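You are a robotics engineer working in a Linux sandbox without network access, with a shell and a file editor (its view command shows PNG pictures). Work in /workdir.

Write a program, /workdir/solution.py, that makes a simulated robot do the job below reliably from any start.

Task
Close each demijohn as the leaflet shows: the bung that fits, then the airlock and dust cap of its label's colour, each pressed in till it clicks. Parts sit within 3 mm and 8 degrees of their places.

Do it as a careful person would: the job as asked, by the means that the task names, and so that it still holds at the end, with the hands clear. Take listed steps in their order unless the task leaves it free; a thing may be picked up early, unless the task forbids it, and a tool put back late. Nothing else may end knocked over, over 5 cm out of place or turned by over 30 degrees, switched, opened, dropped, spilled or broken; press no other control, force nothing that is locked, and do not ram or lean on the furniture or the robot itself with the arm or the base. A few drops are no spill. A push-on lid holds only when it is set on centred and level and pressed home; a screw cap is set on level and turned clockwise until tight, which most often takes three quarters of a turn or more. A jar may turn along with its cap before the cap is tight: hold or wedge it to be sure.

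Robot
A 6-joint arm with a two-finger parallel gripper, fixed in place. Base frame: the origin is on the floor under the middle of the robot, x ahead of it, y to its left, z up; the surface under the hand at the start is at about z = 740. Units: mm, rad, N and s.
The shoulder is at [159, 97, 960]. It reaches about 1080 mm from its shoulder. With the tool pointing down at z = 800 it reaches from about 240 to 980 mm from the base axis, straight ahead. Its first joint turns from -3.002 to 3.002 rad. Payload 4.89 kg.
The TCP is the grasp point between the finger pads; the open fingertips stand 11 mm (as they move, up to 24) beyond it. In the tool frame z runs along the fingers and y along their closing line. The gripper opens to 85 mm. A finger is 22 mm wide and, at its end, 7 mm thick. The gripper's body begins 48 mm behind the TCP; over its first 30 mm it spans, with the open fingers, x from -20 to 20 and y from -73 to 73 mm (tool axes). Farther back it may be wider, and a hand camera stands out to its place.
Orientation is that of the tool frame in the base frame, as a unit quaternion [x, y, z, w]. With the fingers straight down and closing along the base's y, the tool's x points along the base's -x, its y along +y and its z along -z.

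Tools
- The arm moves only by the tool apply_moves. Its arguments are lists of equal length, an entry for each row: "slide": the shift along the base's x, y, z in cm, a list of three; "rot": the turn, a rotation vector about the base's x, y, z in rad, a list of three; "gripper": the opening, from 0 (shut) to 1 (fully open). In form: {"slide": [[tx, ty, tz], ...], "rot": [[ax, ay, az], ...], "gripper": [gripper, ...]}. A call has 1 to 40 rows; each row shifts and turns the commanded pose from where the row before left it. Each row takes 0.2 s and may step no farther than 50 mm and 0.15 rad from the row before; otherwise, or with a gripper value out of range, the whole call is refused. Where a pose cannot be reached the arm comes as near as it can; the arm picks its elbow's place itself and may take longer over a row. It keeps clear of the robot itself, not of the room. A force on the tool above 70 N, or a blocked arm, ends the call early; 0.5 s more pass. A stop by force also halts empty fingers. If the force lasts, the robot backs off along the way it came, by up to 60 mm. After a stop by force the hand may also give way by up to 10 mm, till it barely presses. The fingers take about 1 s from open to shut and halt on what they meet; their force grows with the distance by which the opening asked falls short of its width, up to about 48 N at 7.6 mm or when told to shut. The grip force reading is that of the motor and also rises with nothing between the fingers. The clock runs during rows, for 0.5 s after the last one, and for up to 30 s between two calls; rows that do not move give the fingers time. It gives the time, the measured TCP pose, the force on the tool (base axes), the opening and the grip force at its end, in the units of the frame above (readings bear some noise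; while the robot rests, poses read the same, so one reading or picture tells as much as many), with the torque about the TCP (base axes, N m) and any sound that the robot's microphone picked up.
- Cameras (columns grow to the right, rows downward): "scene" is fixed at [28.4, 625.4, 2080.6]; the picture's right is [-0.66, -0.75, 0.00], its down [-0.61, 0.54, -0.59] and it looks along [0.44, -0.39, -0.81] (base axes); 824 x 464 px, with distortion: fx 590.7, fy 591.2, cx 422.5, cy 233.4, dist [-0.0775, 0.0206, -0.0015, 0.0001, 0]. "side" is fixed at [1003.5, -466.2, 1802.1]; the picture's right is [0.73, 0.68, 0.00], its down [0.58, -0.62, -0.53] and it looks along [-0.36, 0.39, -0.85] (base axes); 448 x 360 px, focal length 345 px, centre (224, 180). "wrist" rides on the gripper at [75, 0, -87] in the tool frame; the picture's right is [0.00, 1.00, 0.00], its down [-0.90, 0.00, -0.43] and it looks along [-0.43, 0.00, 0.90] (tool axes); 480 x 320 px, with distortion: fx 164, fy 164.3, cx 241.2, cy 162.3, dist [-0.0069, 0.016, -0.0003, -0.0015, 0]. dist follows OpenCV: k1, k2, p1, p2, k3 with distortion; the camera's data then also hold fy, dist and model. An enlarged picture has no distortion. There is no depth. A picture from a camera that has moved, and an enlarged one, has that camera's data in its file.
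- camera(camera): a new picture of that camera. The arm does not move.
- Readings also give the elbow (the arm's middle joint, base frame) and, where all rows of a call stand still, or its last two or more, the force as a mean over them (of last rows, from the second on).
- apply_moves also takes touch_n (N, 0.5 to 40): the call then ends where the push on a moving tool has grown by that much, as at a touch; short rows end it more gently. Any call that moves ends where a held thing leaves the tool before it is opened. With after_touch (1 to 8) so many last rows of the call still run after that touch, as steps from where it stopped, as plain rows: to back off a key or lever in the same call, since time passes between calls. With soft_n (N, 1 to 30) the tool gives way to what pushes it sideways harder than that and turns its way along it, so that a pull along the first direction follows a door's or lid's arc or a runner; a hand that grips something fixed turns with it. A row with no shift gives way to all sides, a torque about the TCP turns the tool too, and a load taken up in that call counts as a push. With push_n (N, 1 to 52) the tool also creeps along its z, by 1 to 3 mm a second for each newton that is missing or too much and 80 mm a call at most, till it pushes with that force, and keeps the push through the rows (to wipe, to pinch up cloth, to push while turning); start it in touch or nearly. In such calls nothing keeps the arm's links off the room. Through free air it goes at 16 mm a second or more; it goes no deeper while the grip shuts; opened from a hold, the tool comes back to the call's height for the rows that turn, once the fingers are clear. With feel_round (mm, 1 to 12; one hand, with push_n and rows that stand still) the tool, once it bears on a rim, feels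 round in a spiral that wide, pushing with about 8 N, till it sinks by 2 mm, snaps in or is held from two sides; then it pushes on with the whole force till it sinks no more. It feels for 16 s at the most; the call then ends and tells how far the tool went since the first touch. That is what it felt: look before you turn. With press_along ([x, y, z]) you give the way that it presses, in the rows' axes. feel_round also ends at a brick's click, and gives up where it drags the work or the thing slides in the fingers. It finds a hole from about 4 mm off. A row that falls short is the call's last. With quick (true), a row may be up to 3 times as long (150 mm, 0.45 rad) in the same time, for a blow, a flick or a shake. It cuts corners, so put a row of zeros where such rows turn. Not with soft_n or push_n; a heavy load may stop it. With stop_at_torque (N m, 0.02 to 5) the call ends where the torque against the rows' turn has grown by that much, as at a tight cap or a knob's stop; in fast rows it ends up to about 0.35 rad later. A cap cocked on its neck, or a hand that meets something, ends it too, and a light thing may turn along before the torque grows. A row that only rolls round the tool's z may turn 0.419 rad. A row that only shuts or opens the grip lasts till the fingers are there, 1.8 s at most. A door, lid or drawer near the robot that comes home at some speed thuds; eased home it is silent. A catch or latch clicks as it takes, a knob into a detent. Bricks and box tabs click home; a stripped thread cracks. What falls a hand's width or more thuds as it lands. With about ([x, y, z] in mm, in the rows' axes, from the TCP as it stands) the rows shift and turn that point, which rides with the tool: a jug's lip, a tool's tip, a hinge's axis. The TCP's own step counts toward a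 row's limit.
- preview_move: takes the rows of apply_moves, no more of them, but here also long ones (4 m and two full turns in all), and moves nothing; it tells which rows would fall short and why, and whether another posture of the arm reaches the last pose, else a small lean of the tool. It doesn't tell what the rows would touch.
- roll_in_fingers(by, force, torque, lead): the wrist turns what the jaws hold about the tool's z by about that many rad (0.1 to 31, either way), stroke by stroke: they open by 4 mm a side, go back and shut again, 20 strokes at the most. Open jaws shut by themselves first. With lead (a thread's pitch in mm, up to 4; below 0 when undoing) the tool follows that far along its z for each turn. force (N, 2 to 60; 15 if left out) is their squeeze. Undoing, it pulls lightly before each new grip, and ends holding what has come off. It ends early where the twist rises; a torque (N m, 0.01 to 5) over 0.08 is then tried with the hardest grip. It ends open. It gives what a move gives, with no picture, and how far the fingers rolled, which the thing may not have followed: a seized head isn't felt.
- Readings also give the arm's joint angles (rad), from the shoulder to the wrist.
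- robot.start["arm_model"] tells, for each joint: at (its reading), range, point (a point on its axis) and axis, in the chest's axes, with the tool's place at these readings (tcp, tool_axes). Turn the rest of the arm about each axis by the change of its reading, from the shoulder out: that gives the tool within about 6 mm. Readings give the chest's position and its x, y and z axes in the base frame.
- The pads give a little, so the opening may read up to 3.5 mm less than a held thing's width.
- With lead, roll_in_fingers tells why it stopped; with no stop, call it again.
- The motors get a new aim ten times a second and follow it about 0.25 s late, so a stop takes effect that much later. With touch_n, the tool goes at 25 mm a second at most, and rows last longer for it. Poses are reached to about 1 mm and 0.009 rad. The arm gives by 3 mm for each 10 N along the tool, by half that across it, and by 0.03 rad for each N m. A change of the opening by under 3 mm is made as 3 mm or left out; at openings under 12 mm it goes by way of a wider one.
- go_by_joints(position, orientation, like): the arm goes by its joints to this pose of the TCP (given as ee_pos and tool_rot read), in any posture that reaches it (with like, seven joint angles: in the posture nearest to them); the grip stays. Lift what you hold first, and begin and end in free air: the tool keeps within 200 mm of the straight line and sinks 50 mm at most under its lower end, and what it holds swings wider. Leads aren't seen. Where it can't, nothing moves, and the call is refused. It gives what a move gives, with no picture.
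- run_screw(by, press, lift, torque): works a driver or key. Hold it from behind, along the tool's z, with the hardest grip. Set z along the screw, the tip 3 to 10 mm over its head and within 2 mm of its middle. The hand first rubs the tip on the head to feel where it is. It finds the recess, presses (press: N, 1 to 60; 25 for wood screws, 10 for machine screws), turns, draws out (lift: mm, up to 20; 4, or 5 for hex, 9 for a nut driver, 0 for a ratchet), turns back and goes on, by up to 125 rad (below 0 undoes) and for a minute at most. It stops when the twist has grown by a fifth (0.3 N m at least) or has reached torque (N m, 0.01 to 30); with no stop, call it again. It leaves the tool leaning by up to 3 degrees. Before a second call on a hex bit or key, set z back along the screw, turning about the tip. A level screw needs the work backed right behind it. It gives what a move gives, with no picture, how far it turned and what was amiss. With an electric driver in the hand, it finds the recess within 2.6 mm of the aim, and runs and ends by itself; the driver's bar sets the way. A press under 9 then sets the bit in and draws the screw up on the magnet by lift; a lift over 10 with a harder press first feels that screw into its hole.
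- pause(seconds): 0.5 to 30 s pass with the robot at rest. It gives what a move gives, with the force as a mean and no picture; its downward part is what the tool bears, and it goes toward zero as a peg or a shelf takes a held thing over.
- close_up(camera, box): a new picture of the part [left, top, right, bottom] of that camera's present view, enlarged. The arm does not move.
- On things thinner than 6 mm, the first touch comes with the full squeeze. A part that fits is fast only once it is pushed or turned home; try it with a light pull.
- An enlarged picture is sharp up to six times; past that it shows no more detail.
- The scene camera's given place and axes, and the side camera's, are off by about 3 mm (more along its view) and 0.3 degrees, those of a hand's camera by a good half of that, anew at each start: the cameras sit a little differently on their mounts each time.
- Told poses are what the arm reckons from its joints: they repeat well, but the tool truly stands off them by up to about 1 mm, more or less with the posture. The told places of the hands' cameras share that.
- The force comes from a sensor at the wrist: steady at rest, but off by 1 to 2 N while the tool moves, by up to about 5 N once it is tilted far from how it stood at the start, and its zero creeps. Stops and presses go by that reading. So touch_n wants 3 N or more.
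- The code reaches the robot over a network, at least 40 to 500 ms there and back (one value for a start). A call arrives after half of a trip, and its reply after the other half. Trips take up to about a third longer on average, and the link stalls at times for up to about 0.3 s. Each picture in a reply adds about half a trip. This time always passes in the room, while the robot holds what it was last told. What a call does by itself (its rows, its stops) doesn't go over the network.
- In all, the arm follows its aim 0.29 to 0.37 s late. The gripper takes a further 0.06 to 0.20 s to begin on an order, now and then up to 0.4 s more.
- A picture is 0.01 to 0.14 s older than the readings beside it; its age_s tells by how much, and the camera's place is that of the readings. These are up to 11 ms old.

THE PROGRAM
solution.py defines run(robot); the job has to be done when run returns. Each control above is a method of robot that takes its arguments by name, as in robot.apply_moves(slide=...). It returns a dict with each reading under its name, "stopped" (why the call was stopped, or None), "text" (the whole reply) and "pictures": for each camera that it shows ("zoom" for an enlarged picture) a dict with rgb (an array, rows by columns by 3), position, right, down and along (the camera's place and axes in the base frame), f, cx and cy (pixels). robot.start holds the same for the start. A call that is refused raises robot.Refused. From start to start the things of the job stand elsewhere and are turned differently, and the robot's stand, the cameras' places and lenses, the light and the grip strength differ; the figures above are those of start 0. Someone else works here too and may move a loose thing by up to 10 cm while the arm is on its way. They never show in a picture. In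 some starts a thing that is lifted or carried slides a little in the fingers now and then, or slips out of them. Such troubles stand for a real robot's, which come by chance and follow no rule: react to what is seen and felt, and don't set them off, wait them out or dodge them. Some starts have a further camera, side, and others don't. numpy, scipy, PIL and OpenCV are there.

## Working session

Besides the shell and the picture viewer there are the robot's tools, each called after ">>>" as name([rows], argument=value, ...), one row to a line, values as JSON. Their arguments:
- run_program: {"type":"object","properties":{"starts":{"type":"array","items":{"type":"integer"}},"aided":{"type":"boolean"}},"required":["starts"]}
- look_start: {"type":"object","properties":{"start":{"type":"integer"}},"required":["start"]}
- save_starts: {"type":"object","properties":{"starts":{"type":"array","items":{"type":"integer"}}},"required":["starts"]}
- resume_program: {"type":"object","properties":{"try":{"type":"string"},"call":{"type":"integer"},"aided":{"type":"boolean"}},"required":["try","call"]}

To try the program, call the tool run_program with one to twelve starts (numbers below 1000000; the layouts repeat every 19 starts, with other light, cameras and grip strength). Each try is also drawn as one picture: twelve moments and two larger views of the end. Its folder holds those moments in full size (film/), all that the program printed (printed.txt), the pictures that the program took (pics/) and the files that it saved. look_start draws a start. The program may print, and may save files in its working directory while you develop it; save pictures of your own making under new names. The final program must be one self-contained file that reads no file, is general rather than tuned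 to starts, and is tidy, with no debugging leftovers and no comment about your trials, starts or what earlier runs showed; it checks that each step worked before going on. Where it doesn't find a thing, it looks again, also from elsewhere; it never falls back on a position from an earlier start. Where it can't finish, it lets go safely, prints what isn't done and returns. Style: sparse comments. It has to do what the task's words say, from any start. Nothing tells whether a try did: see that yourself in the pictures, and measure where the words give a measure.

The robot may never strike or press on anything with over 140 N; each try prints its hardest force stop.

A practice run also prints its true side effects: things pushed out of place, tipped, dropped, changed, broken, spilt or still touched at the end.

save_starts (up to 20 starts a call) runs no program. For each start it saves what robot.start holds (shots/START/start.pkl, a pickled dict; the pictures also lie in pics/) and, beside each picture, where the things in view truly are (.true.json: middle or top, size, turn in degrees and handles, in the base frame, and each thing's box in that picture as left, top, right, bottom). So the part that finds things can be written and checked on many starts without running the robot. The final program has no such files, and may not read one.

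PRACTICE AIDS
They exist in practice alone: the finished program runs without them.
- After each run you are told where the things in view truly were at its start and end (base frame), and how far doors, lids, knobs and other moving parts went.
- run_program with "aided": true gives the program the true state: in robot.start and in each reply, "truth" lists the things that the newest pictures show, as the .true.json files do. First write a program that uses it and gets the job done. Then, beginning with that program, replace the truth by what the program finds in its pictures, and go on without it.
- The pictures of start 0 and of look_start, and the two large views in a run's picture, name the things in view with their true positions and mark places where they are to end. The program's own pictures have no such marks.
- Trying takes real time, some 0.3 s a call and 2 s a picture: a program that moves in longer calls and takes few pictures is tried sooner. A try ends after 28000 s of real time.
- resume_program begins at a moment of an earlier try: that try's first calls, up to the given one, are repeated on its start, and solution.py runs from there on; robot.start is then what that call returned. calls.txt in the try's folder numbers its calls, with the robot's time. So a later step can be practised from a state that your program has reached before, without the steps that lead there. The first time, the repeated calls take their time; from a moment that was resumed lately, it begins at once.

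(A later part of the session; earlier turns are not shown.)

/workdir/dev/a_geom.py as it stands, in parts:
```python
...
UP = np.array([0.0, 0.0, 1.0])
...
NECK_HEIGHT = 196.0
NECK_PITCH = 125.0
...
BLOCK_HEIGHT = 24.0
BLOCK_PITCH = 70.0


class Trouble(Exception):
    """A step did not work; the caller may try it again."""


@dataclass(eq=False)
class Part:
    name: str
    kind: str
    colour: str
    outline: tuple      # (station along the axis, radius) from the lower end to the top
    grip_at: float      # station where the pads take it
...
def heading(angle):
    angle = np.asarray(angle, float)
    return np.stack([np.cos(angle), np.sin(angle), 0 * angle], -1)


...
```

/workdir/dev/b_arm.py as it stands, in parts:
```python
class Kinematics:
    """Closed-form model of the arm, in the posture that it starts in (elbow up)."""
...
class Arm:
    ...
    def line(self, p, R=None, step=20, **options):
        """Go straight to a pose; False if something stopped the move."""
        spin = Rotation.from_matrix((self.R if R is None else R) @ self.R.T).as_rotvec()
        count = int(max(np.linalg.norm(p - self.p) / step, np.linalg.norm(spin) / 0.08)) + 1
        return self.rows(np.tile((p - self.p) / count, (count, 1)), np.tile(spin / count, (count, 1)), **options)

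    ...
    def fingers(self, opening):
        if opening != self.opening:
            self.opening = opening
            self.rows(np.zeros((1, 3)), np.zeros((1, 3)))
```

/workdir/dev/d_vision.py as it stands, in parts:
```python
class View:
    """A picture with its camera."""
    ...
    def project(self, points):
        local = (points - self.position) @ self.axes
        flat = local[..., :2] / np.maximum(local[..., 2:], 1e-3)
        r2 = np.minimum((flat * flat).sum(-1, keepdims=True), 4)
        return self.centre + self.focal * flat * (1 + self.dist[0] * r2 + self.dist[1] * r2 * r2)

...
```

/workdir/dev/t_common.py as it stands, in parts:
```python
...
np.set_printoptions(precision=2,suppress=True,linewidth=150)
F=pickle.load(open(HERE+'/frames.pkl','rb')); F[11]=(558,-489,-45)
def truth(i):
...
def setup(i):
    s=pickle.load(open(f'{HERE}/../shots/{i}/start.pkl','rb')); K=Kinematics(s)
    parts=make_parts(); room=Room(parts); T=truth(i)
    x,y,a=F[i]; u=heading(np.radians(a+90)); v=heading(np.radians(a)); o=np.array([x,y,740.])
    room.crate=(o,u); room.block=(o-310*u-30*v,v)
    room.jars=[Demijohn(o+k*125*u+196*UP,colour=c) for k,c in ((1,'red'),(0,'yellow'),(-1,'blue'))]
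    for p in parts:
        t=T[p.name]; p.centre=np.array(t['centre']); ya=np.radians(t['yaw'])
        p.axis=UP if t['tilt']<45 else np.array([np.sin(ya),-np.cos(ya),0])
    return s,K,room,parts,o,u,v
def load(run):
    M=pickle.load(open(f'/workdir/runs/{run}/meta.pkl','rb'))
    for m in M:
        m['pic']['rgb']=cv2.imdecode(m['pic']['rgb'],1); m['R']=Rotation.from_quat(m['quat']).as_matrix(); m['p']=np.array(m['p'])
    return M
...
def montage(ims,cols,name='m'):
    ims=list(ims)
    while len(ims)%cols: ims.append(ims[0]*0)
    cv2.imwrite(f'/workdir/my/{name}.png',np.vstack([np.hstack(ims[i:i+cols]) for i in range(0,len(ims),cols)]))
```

```bash
cd /workdir/dev; cat > t_col.py <<'E'
from t_common import *
for i in range(38):
    T={}
    for c in ['scene','wrist','side']:
        f=f'../shots/{i}/pics/000_{c}.true.json'
        if os.path.exists(f):
            for t in json.load(open(f))['things']: T[t['name']]=t
    s=pickle.load(open(f'../shots/{i}/start.pkl','rb'))
    print(i,list(s['pictures']),[ (T[n]['centre'],T[n]['yaw'],T[n]['size']) if n in T else None for n in ('demijohn carrier','airlock block')],T['rubber bung']['centre'] if 'rubber bung' in T else None)
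E
python3 t_col.py; cat ../runs/006_start14/printed.txt | tail -40
```

```text
0 ['scene', 'wrist', 'side'] [None, None] [576.0, 13.0, 755.0]
1 ['scene', 'wrist', 'side'] [None, None] [516.0, 341.0, 755.0]
2 ['scene', 'wrist', 'side'] [([695.0, 100.0, 838.0], -90.0, [390.0, 140.0, 196.0]), None] [625.0, 501.0, 755.0]
3 ['scene', 'wrist', 'side'] [None, ([638.0, -293.0, 752.0], -94.0, [60.0, 200.0, 24.0])] [663.0, 319.0, 755.0]
4 ['scene', 'wrist', 'side'] [([492.0, 421.0, 838.0], -45.0, [390.0, 140.0, 196.0]), None] [348.0, 369.0, 755.0]
5 ['scene', 'wrist', 'side'] [([386.0, -668.0, 838.0], -135.0, [390.0, 140.0, 196.0]), None] [428.0, -225.0, 755.0]
6 ['scene', 'wrist', 'side'] [([795.0, 0.0, 838.0], -90.0, [390.0, 140.0, 196.0]), None] [607.0, -6.0, 755.0]
7 ['scene', 'wrist', 'side'] [([795.0, 0.0, 838.0], -90.0, [390.0, 140.0, 196.0]), None] [534.0, 395.0, 755.0]
8 ['scene', 'wrist', 'side'] [([527.0, 456.0, 838.0], -45.0, [390.0, 140.0, 196.0]), None] [198.0, 680.0, 755.0]
9 ['scene', 'wrist', 'side'] [([492.0, -491.0, 838.0], -135.0, [390.0, 140.0, 196.0]), None] [536.0, -657.0, 755.0]
10 ['scene', 'wrist', 'side'] [None, None] [779.0, -370.0, 755.0]
11 ['scene', 'wrist', 'side'] [None, None] [584.0, -278.0, 755.0]
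12 ['scene', 'wrist', 'side'] [([695.0, 0.0, 838.0], -90.0, [390.0, 140.0, 196.0]), None] [734.0, 330.0, 755.0]
13 ['scene', 'wrist', 'side'] [([527.0, -527.0, 838.0], -135.0, [390.0, 140.0, 196.0]), None] [774.0, -319.0, 755.0]
14 ['scene', 'wrist', 'side'] [None, None] [544.0, -672.0, 755.0]
15 ['scene', 'wrist', 'side'] [None, ([428.0, -583.0, 752.0], -135.0, [60.0, 200.0, 24.0])] [939.0, -159.0, 755.0]
16 ['scene', 'wrist', 'side'] [([695.0, 0.0, 838.0], -90.0, [390.0, 140.0, 196.0]), ([665.0, -310.0, 752.0], -90.0, [60.0, 200.0, 24.0])] [646.0, 450.0, 755.0]
17 ['scene', 'wrist', 'side'] [None, None] [618.0, 3.0, 755.0]
18 ['scene', 'wrist', 'side'] [None, None] [94.0, 681.0, 755.0]
19 ['scene', 'wrist', 'side'] [([695.0, -50.0, 838.0], -90.0, [390.0, 140.0, 196.0]), None] [576.0, 13.0, 755.0]
20 ['scene', 'wrist', 'side'] [([745.0, 100.0, 838.0], -90.0, [390.0, 140.0, 196.0]), ([715.0, -210.0, 752.0], -90.0, [60.0, 200.0, 24.0])] [516.0, 341.0, 755.0]
21 ['scene', 'wrist', 'side'] [None, None] [625.0, 501.0, 755.0]
22 ['scene', 'wrist', 'side'] [([695.0, 0.0, 838.0], -90.0, [390.0, 140.0, 196.0]), ([638.0, -293.0, 752.0], -94.0, [60.0, 200.0, 24.0])] [663.0, 319.0, 755.0]
23 ['scene', 'wrist', 'side'] [([492.0, 421.0, 838.0], -45.0, [390.0, 140.0, 196.0]), None] [348.0, 369.0, 755.0]
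24 ['scene', 'wrist', 'side'] [None, None] [428.0, -225.0, 755.0]
25 ['scene', 'wrist', 'side'] [None, None] [607.0, -6.0, 755.0]
26 ['scene', 'wrist', 'side'] [None, None] [534.0, 395.0, 755.0]
27 ['scene', 'wrist', 'side'] [([527.0, 456.0, 838.0], -45.0, [390.0, 140.0, 196.0]), None] [199.0, 680.0, 755.0]
28 ['scene', 'wrist', 'side'] [([492.0, -491.0, 838.0], -135.0, [390.0, 140.0, 196.0]), ([251.0, -689.0, 752.0], -135.0, [60.0, 200.0, 24.0])] [536.0, -657.0, 755.0]
29 ['scene', 'wrist', 'side'] [None, None] [779.0, -370.0, 755.0]
30 ['scene', 'wrist', 'side'] [([562.0, -491.0, 838.0], -135.0, [390.0, 140.0, 196.0]), None] [584.0, -278.0, 755.0]
31 ['scene', 'wrist', 'side'] [([695.0, 0.0, 838.0], -90.0, [390.0, 140.0, 196.0]), None] [734.0, 330.0, 755.0]
32 ['scene', 'wrist', 'side'] [([527.0, -527.0, 838.0], -135.0, [390.0, 140.0, 196.0]), None] [774.0, -319.0, 755.0]
33 ['scene', 'wrist', 'side'] [None, None] [544.0, -672.0, 755.0]
34 ['scene', 'wrist', 'side'] [([668.0, -385.0, 838.0], -135.0, [390.0, 140.0, 196.0]), None] [939.0, -159.0, 755.0]
35 ['scene', 'wrist', 'side'] [None, None] [646.0, 450.0, 755.0]
36 ['scene', 'wrist', 'side'] [None, None] [618.0, 3.0, 755.0]
37 ['scene', 'wrist', 'side'] [([456.0, 597.0, 838.0], -45.0, [390.0, 140.0, 196.0]), None] [94.0, 681.0, 755.0]
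red airlock: the red airlock can't be grasped where it lies
red airlock: the red airlock can't be grasped where it lies
red airlock: the red airlock can't be grasped where it lies
red airlock: the red airlock can't be grasped where it lies
red airlock: the red airlock can't be grasped where it lies
red airlock: the red airlock can't be grasped where it lies
   [113] t=231.8 heard=None stopped=stopped in row 17: the force on the tool changed by as much as was asked; the commanded pose now lies on the row's line, as far along as the tool got gap=31.6
   [113] depth blue airlock 17.1 [ 4.9  2.5 15.5]
   [118] t=238.7 heard=snap stopped=None gap=31.6
   [118] pressed [ 364.  -673.4  984.6] [ 7.  -1.2 39.8] True
   [136] t=282.8 heard=None stopped=stopped in row 17: the force on the tool changed by as much as was asked; the commanded pose now lies on the row's line, as far along as the tool got gap=31.6
   [136] depth yellow airlock 17.9 [ 4.8  1.1 15.7]
   [139] t=287.0 heard=snap stopped=None gap=31.6
   [139] pressed [ 452.4 -585.3  982.3] [ 6.7  0.5 27. ] True
   [148] t=307.7 heard=None stopped=stopped in row 6: the force on the tool changed by as much as was asked; the commanded pose now lies on the row's line, as far along as the tool got gap=51.6
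red dust cap: the fingers met something on the way to the red dust cap
   [153] t=315.3 heard=None stopped=stopped in row 9: the force on the tool changed by as much as was asked; the commanded pose now lies on the row's line, as far along as the tool got gap=51.6
red dust cap: the fingers met something on the way to the red dust cap
   [158] t=323.2 heard=None stopped=stopped in row 9: the force on the tool changed by as much as was asked; the commanded pose now lies on the row's line, as far along as the tool got gap=51.6
red dust cap: the fingers met something on the way to the red dust cap
   [163] t=331.3 heard=None stopped=stopped in row 10: the force on the tool changed by as much as was asked; the commanded pose now lies on the row's line, as far along as the tool got gap=51.6
red dust cap: the fingers met something on the way to the red dust cap
   [176] t=354.6 heard=None stopped=stopped in row 7: the force on the tool changed by as much as was asked; the commanded pose now lies on the row's line, as far along as the tool got gap=37.7
   [176] depth red dust cap -0.8 [-0.5  0.7  0.4]
red dust cap: the red dust cap did not go in
   [184] t=366.2 heard=None stopped=stopped in row 7: the force on the tool changed by as much as was asked; the commanded pose now lies on the row's line, as far along as the tool got gap=37.7
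   [184] depth red dust cap -1.3 [-0.1 -0.1  0.2]
red dust cap: the red dust cap did not go in
   [191] depth blue dust cap 7.5 [-0.6  0.4  7.5]
   [198] t=394.8 heard=None stopped=stopped in row 11: the force on the tool changed by as much as was asked; the commanded pose now lies on the row's line, as far along as the tool got gap=13.3
   [198] touch top [-0.4  0.   0.9] [0.1 0.7 1.1]
   [207] pressed [ 367.9 -684.6 1029.7] [-0.5  5.7 56.9] False
   [207] top at [-0.5  0.2  0.4]
   [223] depth yellow dust cap 6.7 [-0.1  2.5  9.3]
   [230] t=454.9 heard=None stopped=stopped in row 10: the force on the tool changed by as much as was asked; the commanded pose now lies on the row's line, as far along as the tool got gap=12.5
   [230] touch top [ 0.2 -0.1  2.4] [0.6 1.1 1.3]
   [233] t=459.0 heard=snap stopped=None gap=12.5
   [233] pressed [ 456.8 -596.2 1030.4] [-0.3  3.5 18.1] True
   [233] top at [0.1 0.2 1.1]
home 6 calls 236 pics 38
```

```bash
cd /workdir/dev; python3 - <<'E'
import pickle
F={0:(695,-50,0),1:(745,100,0),2:(695,100,0),3:(695,0,0),4:(492,421,45),5:(386,-668,-45),6:(795,0,0),7:(795,0,0),8:(527,456,45),9:(492,-491,-45),10:(645,-400,0),11:(562,-491,-45),12:(695,0,0),13:(527,-527,-45),14:(456,-597,-45),15:(668,-385,-45),16:(695,0,0),17:(795,50,0),18:(456,597,45)}
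pickle.dump(F,open('frames.pkl','wb'))
E
sed -i "s/; F\[11\]=(558,-489,-45)//; s/x,y,a=F\[i\]/x,y,a=F[i%19]/" t_common.py
cat > t_v1.py <<'E'
from t_common import *
ims=[]
for i in (0,2,10,11,13,17,24,33):
    s,K,room,parts,o,u,v=setup(i) if i<19 else setup(i-19)
    s=pickle.load(open(f'../shots/{i}/start.pkl','rb'))
    for c in ('scene','side','wrist'):
        V=View(s['pictures'][c]); m=V.project(o+100*UP); r=70
        if c=='wrist': im=cv2.resize(V.rgb,(280,280))
        else:
            im=cv2.getRectSubPix(V.rgb,(2*r+40,2*r+40),tuple(m.astype(float))) if c=='scene' else cv2.resize(V.rgb,(280,280)); im=cv2.resize(im,(280,280))
        ims.append(im[...,::-1])
montage(ims,6)
E
python3 t_v1.py
```

```text
(no output)
```

View /workdir/my/m.png

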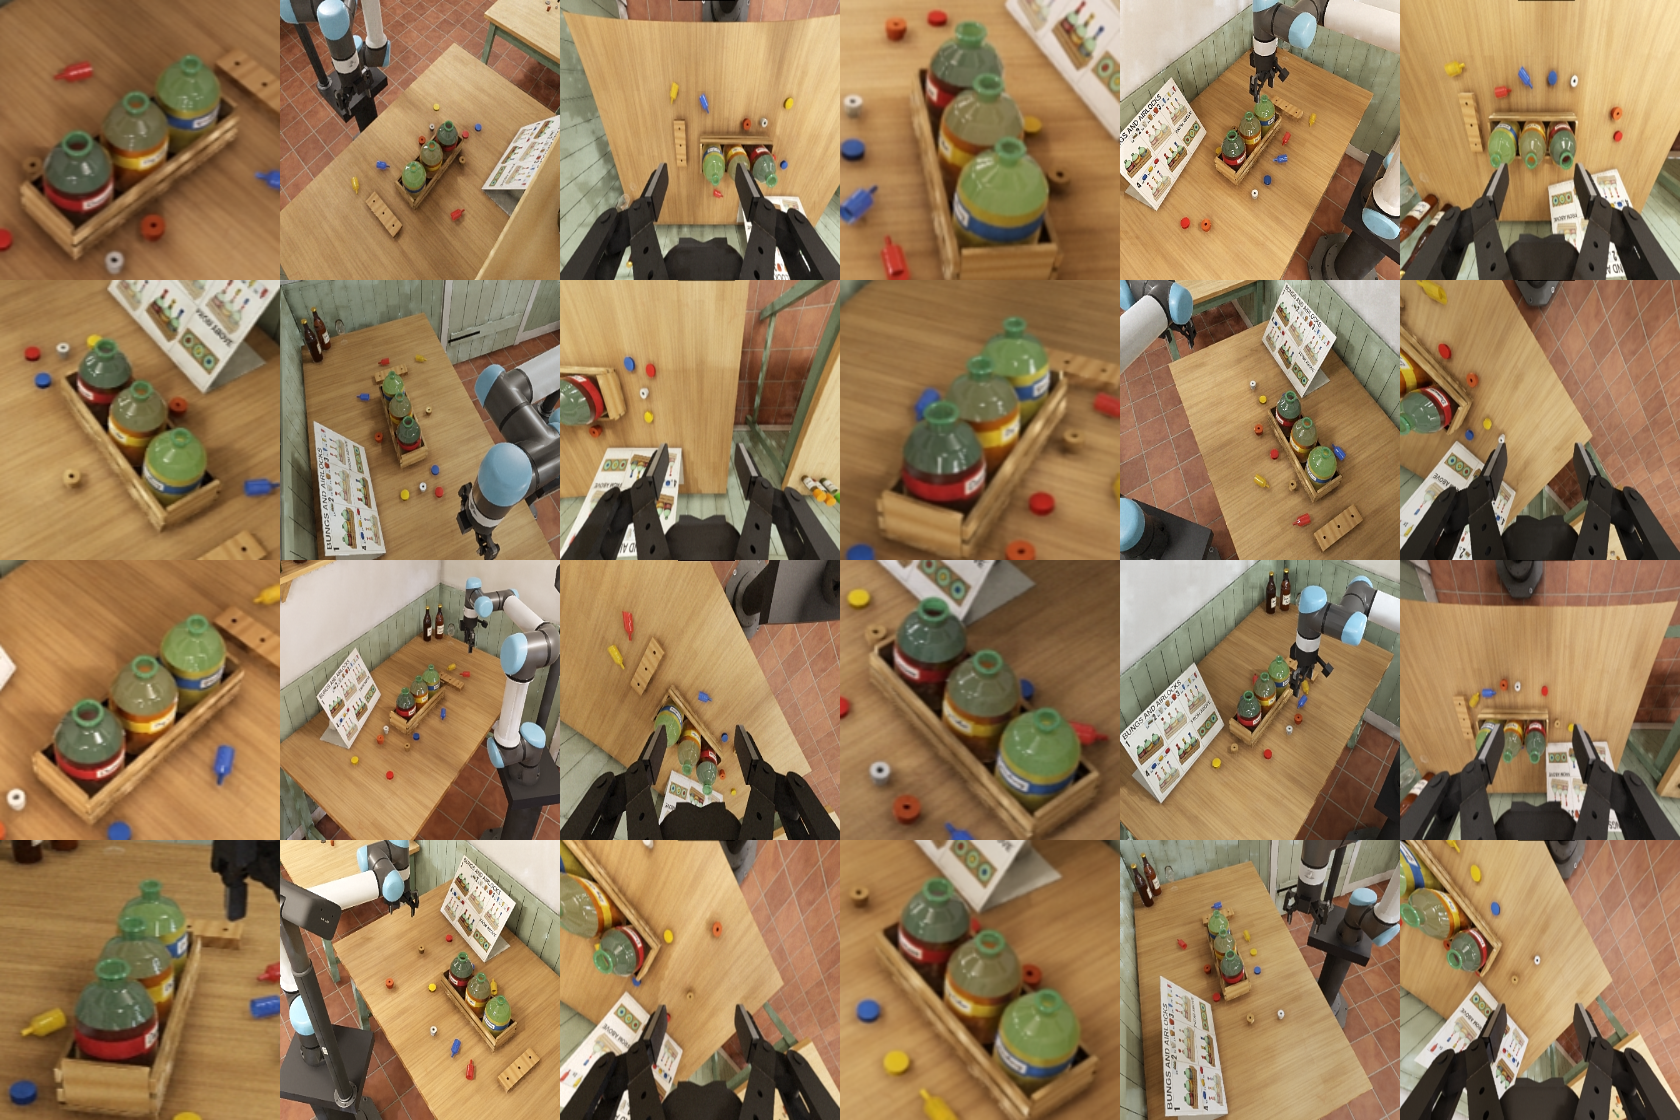

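```bash
cd /workdir/dev; cat > d_vision.py <<'E'
class View:
    """A picture with its camera."""

    def __init__(self, picture):
        self.position = np.array(picture["position"], float)
        self.axes = np.column_stack([picture[key] for key in ("right", "down", "along")])
        self.focal = np.array([picture["f"], picture.get("fy", picture["f"])], float)
        self.centre = np.array([picture["cx"], picture["cy"]], float)
        self.dist = np.array(picture.get("dist", np.zeros(5)), float)
        self.rgb = np.asarray(picture["rgb"], np.float32) / 255
        self.size = np.array(self.rgb.shape[1::-1])
        self.hue, self.saturation, self.value = cv2.split(cv2.cvtColor(cv2.GaussianBlur(self.rgb, (0, 0), 0.7),
                                                                       cv2.COLOR_RGB2HSV))

    def project(self, points):
        local = (points - self.position) @ self.axes
        flat = local[..., :2] / np.maximum(local[..., 2:], 1e-3)
        r2 = np.minimum((flat * flat).sum(-1, keepdims=True), 4)
        return self.centre + self.focal * flat * (1 + self.dist[0] * r2 + self.dist[1] * r2 * r2)

    def on_level(self, pixel, z):
        """The point at height z that a pixel of an undistorted picture shows."""
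        ray = self.axes @ np.r_[(np.asarray(pixel) - self.centre) / self.focal, 1]
        return self.position + ray * (z - self.position[2]) / ray[2]

    def shows(self, pixels, border=0):
        return ((pixels >= border) & (pixels <= self.size - 1 - border)).all(-1)

    def sample(self, image, points):
        """An image's values where the points appear; zero outside the picture."""
        pixels = np.clip(self.project(points), -9, 9999).astype(np.float32)
        values = cv2.remap(np.asarray(image, np.float32), pixels.reshape(-1, pixels.shape[-2], 2), None, cv2.INTER_LINEAR)
        return values.reshape(points.shape[:-1] + image.shape[2:])

    def mask(self, colour):
        (hue_from, hue_to), (least, most), darkest = COLOURS[colour]
        return (((self.hue - hue_from) % 360 <= hue_to - hue_from) & (self.saturation >= least)
                & (self.saturation <= most) & (self.value >= darkest))


def grid(middle, half, cell):
    """Points of a level square round a middle."""
    steps = np.arange(-half, half + cell / 2, cell)
    return middle + np.stack(np.meshgrid(steps, steps, [0.0], indexing="ij"), -1)[:, :, 0]


def crate_guesses(views, middle, table):
    """Places and long directions where three green necks stand in a row on wood, the likeliest first."""
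    cell = 8.0
    floor = grid(middle * [1, 1, 0] + table * UP, 1100, cell)
    jar, wood = np.zeros(floor.shape[:2], np.float32), np.zeros(floor.shape[:2], np.float32)
    for view in views:
        jar += cv2.blur(view.sample(view.mask("lip"), floor + (NECK_HEIGHT - 4) * UP), (5, 5))
        jar += cv2.blur(view.sample(view.mask("glass"), floor + (NECK_HEIGHT - 55) * UP), (10, 10)) / 2
        wood += view.sample(view.mask("wood"), floor)
    wood = cv2.blur(np.minimum(wood, 1), (5, 5))

    def shifted(image, by):
        return ndimage.shift(image, -np.round(by[:2] / cell), order=0)

    angles = np.radians(np.arange(0, 180, 5))
    scores = []
    for along, side in zip(heading(angles), heading(angles + np.pi / 2)):
        row = sum(np.sqrt(np.abs(shifted(jar, k * NECK_PITCH * along))) for k in (-1, 0, 1))
        beside = sum(shifted(wood, k * 170 * along + s * 150 * side) for k in (-1, 0, 1) for s in (-1, 1))
        scores.append(row * (beside + 2))
    best, angle = np.max(scores, 0), angles[np.argmax(scores, 0)]
    peaks = np.argwhere((best == ndimage.maximum_filter(best, 31)) & (best > 0.3 * best.max()))
    peaks = sorted(map(tuple, peaks), key=lambda peak: -best[peak])
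    return [(floor[peak], heading(angle[peak]), best[peak]) for peak in peaks]


class Eyes:
    """Takes enlarged pictures with the hand's camera."""

    def __init__(self, robot, arm):
        self.robot, self.arm = robot, arm
        self.lens = View(robot.start["pictures"]["wrist"])
        self.mount = arm.R.T @ (self.lens.position - arm.p)
        self.mount_axes = arm.R.T @ self.lens.axes

    def take(self, box):
        box = [int(round(edge)) for edge in box]
        return View(self.robot.close_up(camera="wrist", box=box)["pictures"]["zoom"])

    def wide(self):
        """All that the camera sees above the open fingers."""
        width, height = self.lens.size
        return self.take((0.22 * width, 4, 0.78 * width, 0.57 * height))

    def close(self, point, radius):
        """A picture that holds a ball of this radius round the point."""
        self.lens.position = self.arm.p + self.arm.R @ self.mount
        self.lens.axes = self.arm.R @ self.mount_axes
        size = self.lens.size
        ball = self.lens.project(point + radius * np.vstack([self.lens.axes.T[:2], -self.lens.axes.T[:2]]))
        half = np.clip((np.ptp(ball, axis=0) / size).max(), 1 / 6, 1) * size / 2
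        middle = np.clip(ball.mean(0), half, size - half)
        return self.take(np.r_[middle - half, middle + half])


E
python3 - <<'E'
s=open('a_geom.py').read()
s=s.replace('BLOCK_PITCH = 70.0\n','''BLOCK_PITCH = 70.0
COLOURS = {  # hue in degrees, saturation, least value
    "wood": ((24, 46), (0.22, 0.76), 0.15),
    "lip": ((105, 170), (0.25, 1), 0.15),
    "glass": ((50, 170), (0.1, 0.7), 0.1),
    "red": ((-15, 8), (0.55, 1), 0.15),
    "yellow": ((41, 60), (0.68, 1), 0.3),
    "blue": ((200, 250), (0.3, 1), 0.15),
    "orange": ((8, 24), (0.68, 1), 0.2),
    "white": ((0, 360), (0, 0.22), 0.45),
    "tan": ((26, 44), (0.35, 0.8), 0.2),
}
''')
open('a_geom.py','w').write(s)
E
cat > t_v2.py <<'E'
from t_common import *
for i in range(38):
    s=pickle.load(open(f'../shots/{i}/start.pkl','rb')); x,y,a=F[i%19]; K=Kinematics(s); out=f'{i:2d}'
    for cams in (('scene',),('scene','side','wrist')):
        t=time.time(); G=crate_guesses([View(s['pictures'][c]) for c in cams],K.base,740.)
        p,al,sc=G[0]; out+=f'  | err {np.linalg.norm(p[:2]-[x,y]):5.0f} ang {(np.degrees(np.arctan2(al[1],al[0]))-a)%180-90:4.0f} score {sc:5.1f} next {G[1][2] if len(G)>1 else 0:5.1f} t {time.time()-t:.1f}'
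    print(out)
E
python3 t_v2.py
```

```text
 0  | err    17 ang    5 score  15.9 next  11.5 t 0.2  | err     2 ang    0 score  25.2 next  15.9 t 0.3
 1  | err    17 ang   -5 score  21.9 next  17.0 t 0.2  | err     1 ang    0 score  35.1 next  17.5 t 0.3
 2  | err    57 ang   -5 score  13.4 next  12.2 t 0.2  | err     1 ang   -5 score  24.8 next  17.9 t 0.3
 3  | err    12 ang   -5 score  21.5 next  17.0 t 0.2  | err     4 ang   -5 score  34.2 next  26.1 t 0.3
 4  | err   567 ang  -90 score  16.3 next  15.6 t 0.2  | err     8 ang    5 score  30.8 next  24.9 t 0.3
 5  | err   513 ang  -90 score  16.9 next  15.8 t 0.2  | err     8 ang   -5 score  27.8 next  20.0 t 0.3
 6  | err     7 ang    0 score  17.9 next  14.3 t 0.2  | err     7 ang    0 score  30.4 next  21.8 t 0.3
 7  | err     7 ang    0 score  21.4 next  16.1 t 0.2  | err     7 ang    0 score  29.8 next  20.7 t 0.3
 8  | err    16 ang   -5 score  15.4 next  12.7 t 0.2  | err     8 ang   -5 score  27.9 next  24.1 t 0.3
 9  | err    20 ang   15 score  18.0 next  14.7 t 0.2  | err     4 ang    5 score  32.3 next  22.3 t 0.3
10  | err     6 ang    0 score  16.2 next  13.9 t 0.3  | err     5 ang    0 score  25.6 next  20.3 t 0.3
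11  | err     2 ang    0 score  20.5 next  14.8 t 0.2  | err     2 ang    0 score  32.8 next  17.7 t 0.3
12  | err    16 ang   -5 score  15.4 next  13.1 t 0.2  | err     4 ang   -5 score  29.2 next  25.8 t 0.3
13  | err     5 ang    5 score  14.7 next  12.3 t 0.2  | err     3 ang    0 score  24.7 next  21.1 t 0.3
14  | err     1 ang    5 score  15.6 next  14.2 t 0.2  | err     1 ang    0 score  31.4 next  21.8 t 0.3
15  | err     6 ang   -5 score  20.4 next  17.0 t 0.3  | err     5 ang    5 score  32.5 next  23.5 t 0.3
16  | err   596 ang   85 score  17.0 next  17.0 t 0.2  | err    10 ang    5 score  25.6 next  25.1 t 0.3
17  | err     7 ang    0 score  19.3 next   8.8 t 0.2  | err     8 ang    5 score  32.8 next  17.9 t 0.3
18  | err     7 ang    0 score  18.5 next  15.5 t 0.2  | err     7 ang    0 score  30.5 next  26.7 t 0.3
19  | err     6 ang    5 score  19.6 next  16.9 t 0.3  | err     2 ang    5 score  31.9 next  21.1 t 0.3
20  | err   606 ang  -90 score  17.0 next  17.0 t 0.2  | err     8 ang   -5 score  33.7 next  25.7 t 0.3
21  | err   788 ang   10 score  13.2 next  13.1 t 0.2  | err     1 ang   -5 score  25.0 next  20.7 t 0.3
22  | err    15 ang   -5 score  15.1 next  14.2 t 0.2  | err    12 ang   -5 score  24.1 next  23.1 t 0.3
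23  | err    16 ang   10 score  17.6 next  16.5 t 0.2  | err     8 ang    5 score  31.0 next  25.4 t 0.3
24  | err    16 ang    5 score  19.3 next  12.2 t 0.2  | err     2 ang   -5 score  27.1 next  17.6 t 0.3
25  | err    13 ang    0 score  18.6 next  17.0 t 0.2  | err     6 ang    5 score  27.5 next  22.7 t 0.3
26  | err     6 ang    0 score  20.4 next  16.9 t 0.2  | err     5 ang    0 score  30.0 next  22.0 t 0.3
27  | err   627 ang   85 score  15.6 next  14.9 t 0.2  | err     8 ang   -5 score  30.0 next  22.8 t 0.3
28  | err     8 ang    0 score  21.0 next  11.8 t 0.2  | err     8 ang    0 score  32.1 next  18.3 t 0.3
29  | err     5 ang    0 score  17.6 next  12.9 t 0.2  | err     5 ang    0 score  32.4 next  18.5 t 0.3
30  | err     6 ang    0 score  19.1 next  12.5 t 0.3  | err     6 ang    0 score  31.0 next  21.1 t 0.3
31  | err     4 ang    0 score  16.6 next  14.2 t 0.3  | err     8 ang    0 score  28.4 next  16.5 t 0.3
32  | err    10 ang    0 score  22.4 next  11.1 t 0.2  | err     3 ang    0 score  33.6 next  20.2 t 0.3
33  | err    25 ang   -5 score  12.8 next  12.4 t 0.2  | err     7 ang    0 score  25.2 next  18.0 t 0.3
34  | err    21 ang   -5 score  18.5 next  13.8 t 0.2  | err     6 ang    0 score  29.9 next  21.8 t 0.3
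35  | err     4 ang    0 score  17.9 next  15.7 t 0.2  | err     4 ang    5 score  29.9 next  22.4 t 0.3
36  | err   620 ang  -90 score  17.0 next  17.0 t 0.2  | err     8 ang    5 score  23.5 next  23.0 t 0.3
37  | err   631 ang  -90 score  16.1 next  15.2 t 0.2  | err    11 ang    5 score  29.0 next  26.9 t 0.3
```

```bash
cd /workdir/dev; python3 - <<'E'
s=open('d_vision.py').read()
s=s.replace('''        beside = sum(shifted(wood, k * 170 * along + s * 150 * side) for k in (-1, 0, 1) for s in (-1, 1))
        scores.append(row * (beside + 2))
''','''        left, right = (sum(shifted(wood, k * 170 * along + s * off * side) for k in (-1, 0, 1) for off in (140, 240))
                       for s in (-1, 1))
        scores.append(row * np.minimum(np.minimum(left, right), 2.5))
''')
s=s.replace('''        jar += cv2.blur(view.sample(view.mask("lip"), floor + (NECK_HEIGHT - 4) * UP), (5, 5))
        jar += cv2.blur(view.sample(view.mask("glass"), floor + (NECK_HEIGHT - 55) * UP), (10, 10)) / 2
''','''        lip = cv2.blur(view.sample(view.mask("lip"), floor + (NECK_HEIGHT - 4) * UP), (5, 5))
        glass = view.sample(view.mask("glass"), floor + (NECK_HEIGHT - 55) * UP)
        jar += (lip + 0.2) * np.maximum(cv2.blur(glass, (9, 9)) - cv2.blur(glass, (41, 41)), 0)
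''')
open('d_vision.py','w').write(s)
E
python3 t_v2.py
```

```text
 0  | err     9 ang    0 score   3.1 next   2.2 t 0.4  | err     2 ang    0 score   4.8 next   2.9 t 0.4
 1  | err     8 ang    0 score   5.6 next   2.2 t 0.3  | err     1 ang    0 score   8.2 next   2.7 t 0.3
 2  | err   691 ang   85 score   2.7 next   2.6 t 0.3  | err    11 ang    0 score   4.7 next   3.0 t 0.4
 3  | err    12 ang    0 score   4.9 next   2.1 t 0.3  | err     8 ang    0 score   7.4 next   3.2 t 0.4
 4  | err    14 ang    0 score   3.4 next   2.2 t 0.3  | err     4 ang    0 score   6.5 next   3.3 t 0.4
 5  | err    21 ang    0 score   3.2 next   2.4 t 0.3  | err     2 ang    0 score   5.9 next   3.0 t 0.4
 6  | err     5 ang    0 score   4.1 next   2.3 t 0.3  | err     5 ang    0 score   6.5 next   3.8 t 0.4
 7  | err     7 ang    0 score   4.8 next   2.4 t 0.3  | err     7 ang    0 score   6.2 next   3.3 t 0.4
 8  | err     4 ang    5 score   3.6 next   2.2 t 0.3  | err     4 ang    0 score   6.0 next   3.0 t 0.4
 9  | err     8 ang    0 score   5.7 next   2.2 t 0.3  | err     8 ang    0 score   8.5 next   3.6 t 0.4
10  | err    14 ang   -5 score   3.0 next   2.3 t 0.3  | err     6 ang   -5 score   4.9 next   3.1 t 0.4
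11  | err     2 ang    0 score   5.4 next   2.2 t 0.3  | err     2 ang    0 score   7.6 next   2.8 t 0.4
12  | err     8 ang    0 score   3.7 next   1.8 t 0.3  | err     8 ang    0 score   6.2 next   3.5 t 0.4
13  | err     5 ang    5 score   2.8 next   2.2 t 0.3  | err     3 ang    0 score   4.4 next   3.6 t 0.4
14  | err     8 ang    0 score   3.6 next   2.3 t 0.3  | err     8 ang    0 score   7.5 next   3.2 t 0.4
15  | err     5 ang    0 score   5.2 next   2.0 t 0.3  | err     5 ang    0 score   7.0 next   3.2 t 0.4
16  | err     8 ang    0 score   3.0 next   2.2 t 0.3  | err    12 ang    0 score   4.7 next   3.5 t 0.4
17  | err     8 ang    0 score   4.9 next   0.0 t 0.3  | err     3 ang    0 score   7.8 next   3.2 t 0.4
18  | err     7 ang    0 score   4.2 next   2.1 t 0.3  | err    11 ang    0 score   6.6 next   3.9 t 0.4
19  | err     6 ang    0 score   4.0 next   2.4 t 0.3  | err     7 ang    0 score   6.6 next   3.1 t 0.4
20  | err     8 ang    0 score   4.8 next   2.1 t 0.3  | err     8 ang    0 score   7.4 next   2.9 t 0.4
21  | err    29 ang    0 score   2.6 next   2.2 t 0.3  | err     8 ang    0 score   4.8 next   3.7 t 0.4
22  | err    15 ang    5 score   2.9 next   2.3 t 0.3  | err    12 ang    0 score   4.7 next   3.5 t 0.4
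23  | err    14 ang    0 score   3.6 next   2.5 t 0.3  | err    12 ang    0 score   6.3 next   3.2 t 0.4
24  | err     6 ang    0 score   4.9 next   1.9 t 0.3  | err     6 ang    0 score   6.0 next   3.1 t 0.4
25  | err    13 ang    0 score   3.8 next   2.6 t 0.3  | err     5 ang    5 score   5.2 next   3.2 t 0.4
26  | err     6 ang    0 score   4.4 next   2.3 t 0.3  | err     5 ang    0 score   6.3 next   2.9 t 0.4
27  | err     4 ang    0 score   3.6 next   2.1 t 0.3  | err     4 ang    0 score   6.7 next   2.8 t 0.4
28  | err     8 ang    0 score   5.2 next   2.0 t 0.3  | err     8 ang    0 score   6.9 next   3.2 t 0.4
29  | err     5 ang    0 score   3.8 next   2.4 t 0.3  | err     5 ang    0 score   7.1 next   3.1 t 0.4
30  | err    11 ang    0 score   4.4 next   1.8 t 0.3  | err     6 ang    0 score   6.6 next   3.2 t 0.4
31  | err     8 ang    0 score   3.3 next   2.5 t 0.3  | err     8 ang    0 score   5.9 next   2.5 t 0.4
32  | err     9 ang    0 score   5.9 next   0.0 t 0.3  | err     9 ang    0 score   8.3 next   3.0 t 0.4
33  | err     8 ang    0 score   2.4 next   2.1 t 0.3  | err     7 ang    0 score   4.7 next   3.3 t 0.4
34  | err    14 ang    0 score   4.1 next   1.6 t 0.3  | err     6 ang    0 score   6.2 next   3.3 t 0.4
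35  | err     8 ang    0 score   3.7 next   2.5 t 0.3  | err     8 ang    0 score   6.1 next   3.5 t 0.4
36  | err     4 ang    0 score   3.8 next   2.1 t 0.3  | err     4 ang    5 score   4.8 next   3.0 t 0.4
37  | err    40 ang    0 score   2.4 next   2.1 t 0.3  | err     1 ang    0 score   5.9 next   3.3 t 0.3
```

```bash
cd /workdir/dev; cat > t_v3.py <<'E'
from t_common import *
ims=[]
PAL={'wood':(60,100,140),'glass':(0,90,0),'lip':(0,255,0),'red':(0,0,255),'yellow':(0,255,255),'blue':(255,0,0),'orange':(0,140,255),'white':(255,255,255)}
def paint(V):
    im=np.zeros(V.rgb.shape,np.uint8)
    for c,col in PAL.items(): im[V.mask(c)]=col
    return im
if __name__=='__main__':
  for i in (2,21,33,37):
    s=pickle.load(open(f'../shots/{i}/start.pkl','rb')); V=View(s['pictures']['scene']); K=Kinematics(s)
    im=paint(V); o=(V.rgb[...,::-1]*255).astype(np.uint8).copy()
    for p,al,sc in crate_guesses([V],K.base,740.)[:3]:
        cv2.line(o,*[tuple(map(int,V.project(p+196*UP+k*125*al))) for k in (-1,1)],(255,0,255),2)
    ims+=[cv2.resize(x,(618,348)) for x in (o,im)]
  montage(ims,2)
E
python3 t_v3.py
```

```text
(no output)
```

View /workdir/my/m.png

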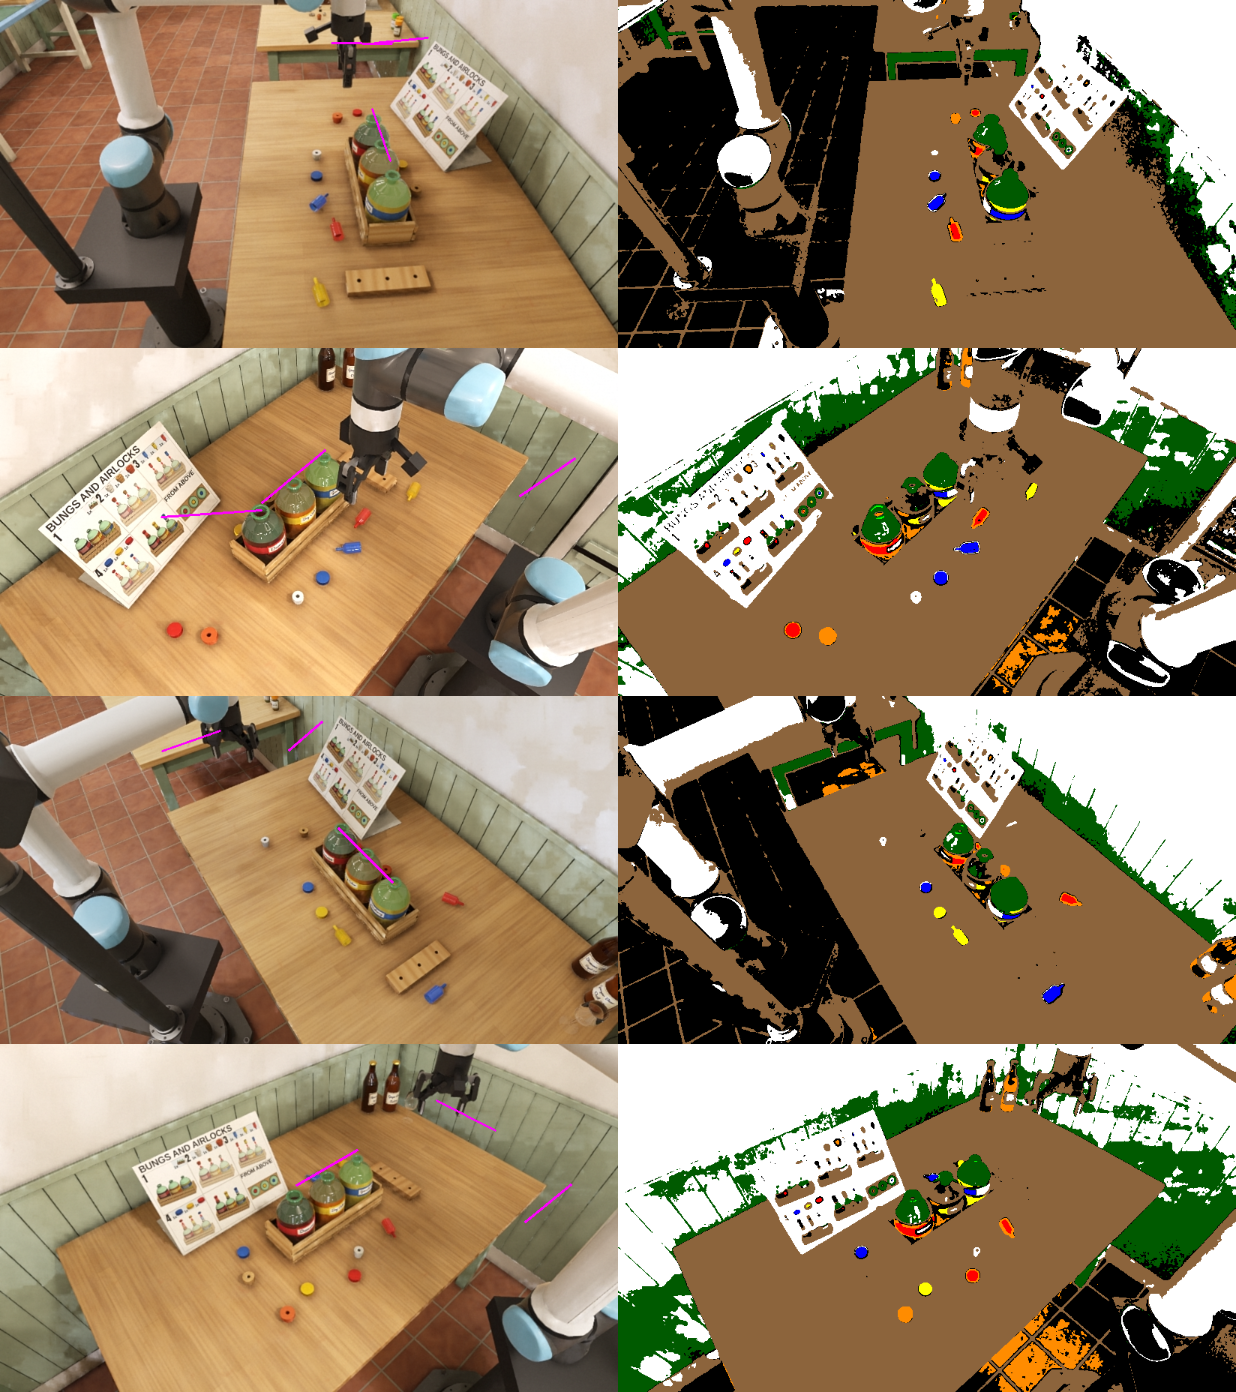

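```bash
cd /workdir/dev; python3 - <<'E'
s=open('a_geom.py').read()
s=s.replace('"wood": ((24, 46), (0.22, 0.76), 0.15)','"wood": ((24, 46), (0.3, 0.76), 0.22)').replace('"lip": ((105, 170), (0.25, 1), 0.15)','"lip": ((85, 170), (0.24, 1), 0.15)')
open('a_geom.py','w').write(s)
s=open('d_vision.py').read()
s=s.replace('''    best, angle = np.max(scores, 0), angles[np.argmax(scores, 0)]
''','''    in_reach = np.abs(np.linalg.norm((floor - middle)[..., :2], axis=-1) - 630) < 300
    best, angle = np.max(scores, 0) * in_reach, angles[np.argmax(scores, 0)]
''')
open('d_vision.py','w').write(s)
E
python3 t_v2.py
```

```text
 0  | err    11 ang    0 score   4.9 next   1.8 t 0.4  | err     6 ang    0 score   8.0 next   0.0 t 0.4
 1  | err    16 ang    0 score   6.6 next   2.2 t 0.4  | err     1 ang    0 score   9.5 next   0.0 t 0.4
 2  | err     1 ang    0 score   3.9 next   2.7 t 0.4  | err     1 ang    0 score   8.2 next   2.8 t 0.5
 3  | err    12 ang    0 score   6.7 next   2.1 t 0.4  | err     4 ang    0 score  10.2 next   3.2 t 0.4
 4  | err    14 ang    0 score   6.0 next   2.2 t 0.4  | err    12 ang    0 score   9.9 next   3.3 t 0.4
 5  | err    16 ang    0 score   6.4 next   2.0 t 0.3  | err     2 ang    0 score   9.4 next   0.0 t 0.4
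 6  | err     5 ang    0 score   5.7 next   0.0 t 0.3  | err     5 ang    0 score   9.7 next   3.1 t 0.4
 7  | err     7 ang    0 score   6.3 next   2.2 t 0.4  | err     7 ang    0 score   9.2 next   3.1 t 0.4
 8  | err    12 ang    0 score   5.5 next   0.0 t 0.3  | err     4 ang    0 score   9.8 next   0.0 t 0.4
 9  | err     8 ang    0 score   6.4 next   0.0 t 0.4  | err     8 ang    0 score  10.3 next   0.0 t 0.4
10  | err     6 ang    0 score   5.9 next   2.3 t 0.4  | err     6 ang    0 score   8.4 next   3.1 t 0.4
11  | err     2 ang    0 score   6.5 next   2.1 t 0.4  | err     2 ang    0 score   9.4 next   0.0 t 0.4
12  | err     8 ang    0 score   5.7 next   1.7 t 0.4  | err     8 ang    0 score   9.8 next   3.5 t 0.4
13  | err     8 ang    0 score   4.4 next   2.5 t 0.4  | err     8 ang    0 score   7.0 next   4.8 t 0.4
14  | err     8 ang    0 score   6.0 next   0.0 t 0.4  | err     8 ang    0 score  10.3 next   0.0 t 0.4
15  | err     5 ang    0 score   6.7 next   2.0 t 0.4  | err     5 ang    0 score  10.1 next   0.0 t 0.4
16  | err     4 ang    0 score   5.9 next   2.2 t 0.4  | err     4 ang    0 score   8.7 next   3.5 t 0.4
17  | err     7 ang    0 score   6.1 next   0.0 t 0.4  | err     3 ang    0 score  10.0 next   0.0 t 0.4
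18  | err     7 ang    0 score   6.5 next   2.1 t 0.3  | err    11 ang    0 score   9.8 next   3.4 t 0.4
19  | err    16 ang    0 score   6.6 next   2.2 t 0.3  | err     7 ang    0 score  10.4 next   0.0 t 0.4
20  | err     1 ang    0 score   6.5 next   2.1 t 0.3  | err     1 ang    0 score  10.7 next   0.0 t 0.4
21  | err     1 ang    0 score   4.3 next   2.7 t 0.3  | err     1 ang    0 score   8.9 next   2.7 t 0.4
22  | err    15 ang    0 score   4.6 next   2.0 t 0.4  | err     4 ang    0 score   7.7 next   4.4 t 0.5
23  | err    14 ang    0 score   6.4 next   2.3 t 0.4  | err     4 ang    0 score  10.4 next   0.0 t 0.5
24  | err     8 ang    0 score   6.5 next   0.0 t 0.4  | err     6 ang    0 score   8.8 next   0.0 t 0.4
25  | err    13 ang    0 score   6.5 next   2.1 t 0.4  | err     5 ang    0 score   9.8 next   3.0 t 0.4
26  | err     7 ang    0 score   6.6 next   2.3 t 0.3  | err     5 ang    0 score   9.3 next   2.9 t 0.4
27  | err     4 ang    0 score   6.4 next   2.1 t 0.3  | err     4 ang    0 score   9.8 next   0.0 t 0.4
28  | err     8 ang    0 score   6.2 next   2.0 t 0.3  | err     8 ang    0 score   9.8 next   3.1 t 0.3
29  | err     5 ang    0 score   5.9 next   2.4 t 0.3  | err     5 ang    0 score   9.5 next   3.3 t 0.4
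30  | err     6 ang    0 score   6.1 next   0.0 t 0.3  | err     2 ang    0 score   9.8 next   3.2 t 0.4
31  | err     8 ang    0 score   5.7 next   0.0 t 0.3  | err     8 ang    0 score   8.7 next   0.0 t 0.4
32  | err     9 ang    0 score   6.5 next   0.0 t 0.3  | err     9 ang    0 score   9.9 next   0.0 t 0.4
33  | err    10 ang    0 score   4.6 next   2.8 t 0.3  | err     7 ang    0 score   8.6 next   2.7 t 0.4
34  | err    14 ang    0 score   6.3 next   0.0 t 0.3  | err     6 ang    0 score   9.8 next   0.0 t 0.4
35  | err    14 ang    0 score   6.0 next   2.3 t 0.3  | err     8 ang    0 score   9.3 next   3.0 t 0.4
36  | err     4 ang    0 score   6.6 next   2.1 t 0.3  | err     4 ang    0 score   8.0 next   2.8 t 0.4
37  | err     1 ang    0 score   4.3 next   2.8 t 0.3  | err     1 ang    0 score   9.5 next   3.1 t 0.4
```

```bash
cd /workdir/dev; cat > t_v4.py <<'E'
from t_common import *
rng=np.random.default_rng(0)
def cem(score,start,spread,rounds=8,count=600,keep=40):
    mean=np.array(start,float); root=np.diag(spread).astype(float)
    for r in range(rounds):
        S=mean+rng.standard_normal((count,len(mean)))@root.T
        v=score(S); E=S[np.argsort(-v)[:keep]]
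        d=E-mean; mean=E.mean(0); root=np.linalg.cholesky(0.5*np.cov(E.T)+0.5*d.T@d/keep+1e-6*np.diag(np.square(spread)))
    return mean,score(mean[None])[0]
def board(S,a,b,da=0,db=0):
    x,y,th,w,l,lean=S.T[:,:,None]
    al=heading(th); back=heading(th-np.pi/2); up=np.sin(lean)[...,None]*back+np.cos(lean)[...,None]*UP
    return np.stack([x,y,740+0*x],-1)+(a*w+da)[...,None]*al+(b*l+db)[...,None]*up
t=np.linspace(.04,.96,14); one=np.ones(14)
A=np.r_[t-.5,t-.5,-.5*one,.5*one]; B=np.r_[0*one,one,t,t]; DA=np.r_[0*one,0*one,-one,one]; DB=np.r_[-one,one,0*one,0*one]
ims=[]
for i in (0,1,2,3,4,5,6,7,8,9,10,11,12,13,14,15,16,17,18):
    Vs=[View(p) for j in (i,i+19) for c,p in pickle.load(open(f'../shots/{j}/start.pkl','rb'))['pictures'].items()]
    x,y,a=F[i]; u=heading(np.radians(a+90)); v=heading(np.radians(a)); o=np.array([x,y,740.])
    W=[cv2.GaussianBlur(np.clip(V.rgb.min(-1)*2-V.rgb.max(-1),0,1),(0,0),.7) for V in Vs]
    def sc(S,d): return sum((np.clip(V.sample(w,board(S,A,B,-d*DA,-d*DB))-V.sample(w,board(S,A,B,d*DA,d*DB)),-.3,.3)*V.shows(V.project(board(S,A,B)),8)).mean(1) for V,w in zip(Vs,W))
    c=o+330*u+200*v
    m,s=cem(lambda S:sc(S,22)+sc(S,8),[c[0],c[1],np.radians(a+90),410,295,.47],[60,60,.15,3,3,.02],count=3000)
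    m,s=cem(lambda S:sc(S,5),m,[8,8,.02,8,8,.05],rounds=12)
    d=np.r_[m[:2],740]-o; print(i,'u,v',round(d@u),round(d@v),'ang',round(np.degrees(m[2])-a-90,1),'w,l',m[3:5],'lean',round(np.degrees(m[5]),1),round(s,2))
    im=(Vs[0].rgb[...,::-1]*255).astype(np.uint8).copy()
    cv2.polylines(im,[Vs[0].project(board(m[None],np.array([-.5,.5,.5,-.5]),np.array([0,0,1,1]))[0]).astype(np.int32)],True,(255,0,255),1); ims.append(cv2.resize(im,(412,232),interpolation=cv2.INTER_AREA))
montage(ims,4)
E
python3 t_v4.py
```

```text
0 u,v 317 256 ang 0.9 w,l [425.07 303.88] lean 30.0 0.99
1 u,v 360 206 ang 8.5 w,l [423.45 308.01] lean 29.3 1.24
2 u,v 287 207 ang 12.4 w,l [421.17 308.75] lean 28.2 1.34
3 u,v 336 180 ang 1.9 w,l [423.11 305.82] lean 29.4 1.05
4 u,v 350 221 ang -7.4 w,l [420.57 303.16] lean 29.3 1.32
5 u,v 368 225 ang -2.8 w,l [426.58 306.93] lean 28.1 1.24
6 u,v 277 182 ang 2.9 w,l [422.04 308.38] lean 27.9 1.21
7 u,v 319 224 ang 7.3 w,l [421.76 307.15] lean 28.5 1.27
8 u,v 266 156 ang -16.2 w,l [426.26 304.25] lean 30.4 1.13
9 u,v 286 227 ang -2.5 w,l [423.84 304.63] lean 29.7 1.38
10 u,v 253 218 ang -0.3 w,l [425.92 308.5 ] lean 29.3 1.3
11 u,v 417 146 ang 1.8 w,l [422.37 308.53] lean 27.6 1.41
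12 u,v 317 234 ang 10.1 w,l [423.55 304.04] lean 29.6 1.36
13 u,v 262 211 ang 18.3 w,l [424.52 305.42] lean 29.6 1.13
14 u,v 388 164 ang -4.4 w,l [422.64 305.95] lean 29.4 1.3
15 u,v 310 247 ang -2.0 w,l [421.52 307.23] lean 28.4 1.22
16 u,v 371 229 ang 2.3 w,l [424.7 304.1] lean 29.9 1.36
17 u,v 397 113 ang 0.9 w,l [422.55 306.3 ] lean 28.9 1.32
18 u,v 226 184 ang 1.0 w,l [424.43 303.49] lean 31.1 1.27
```

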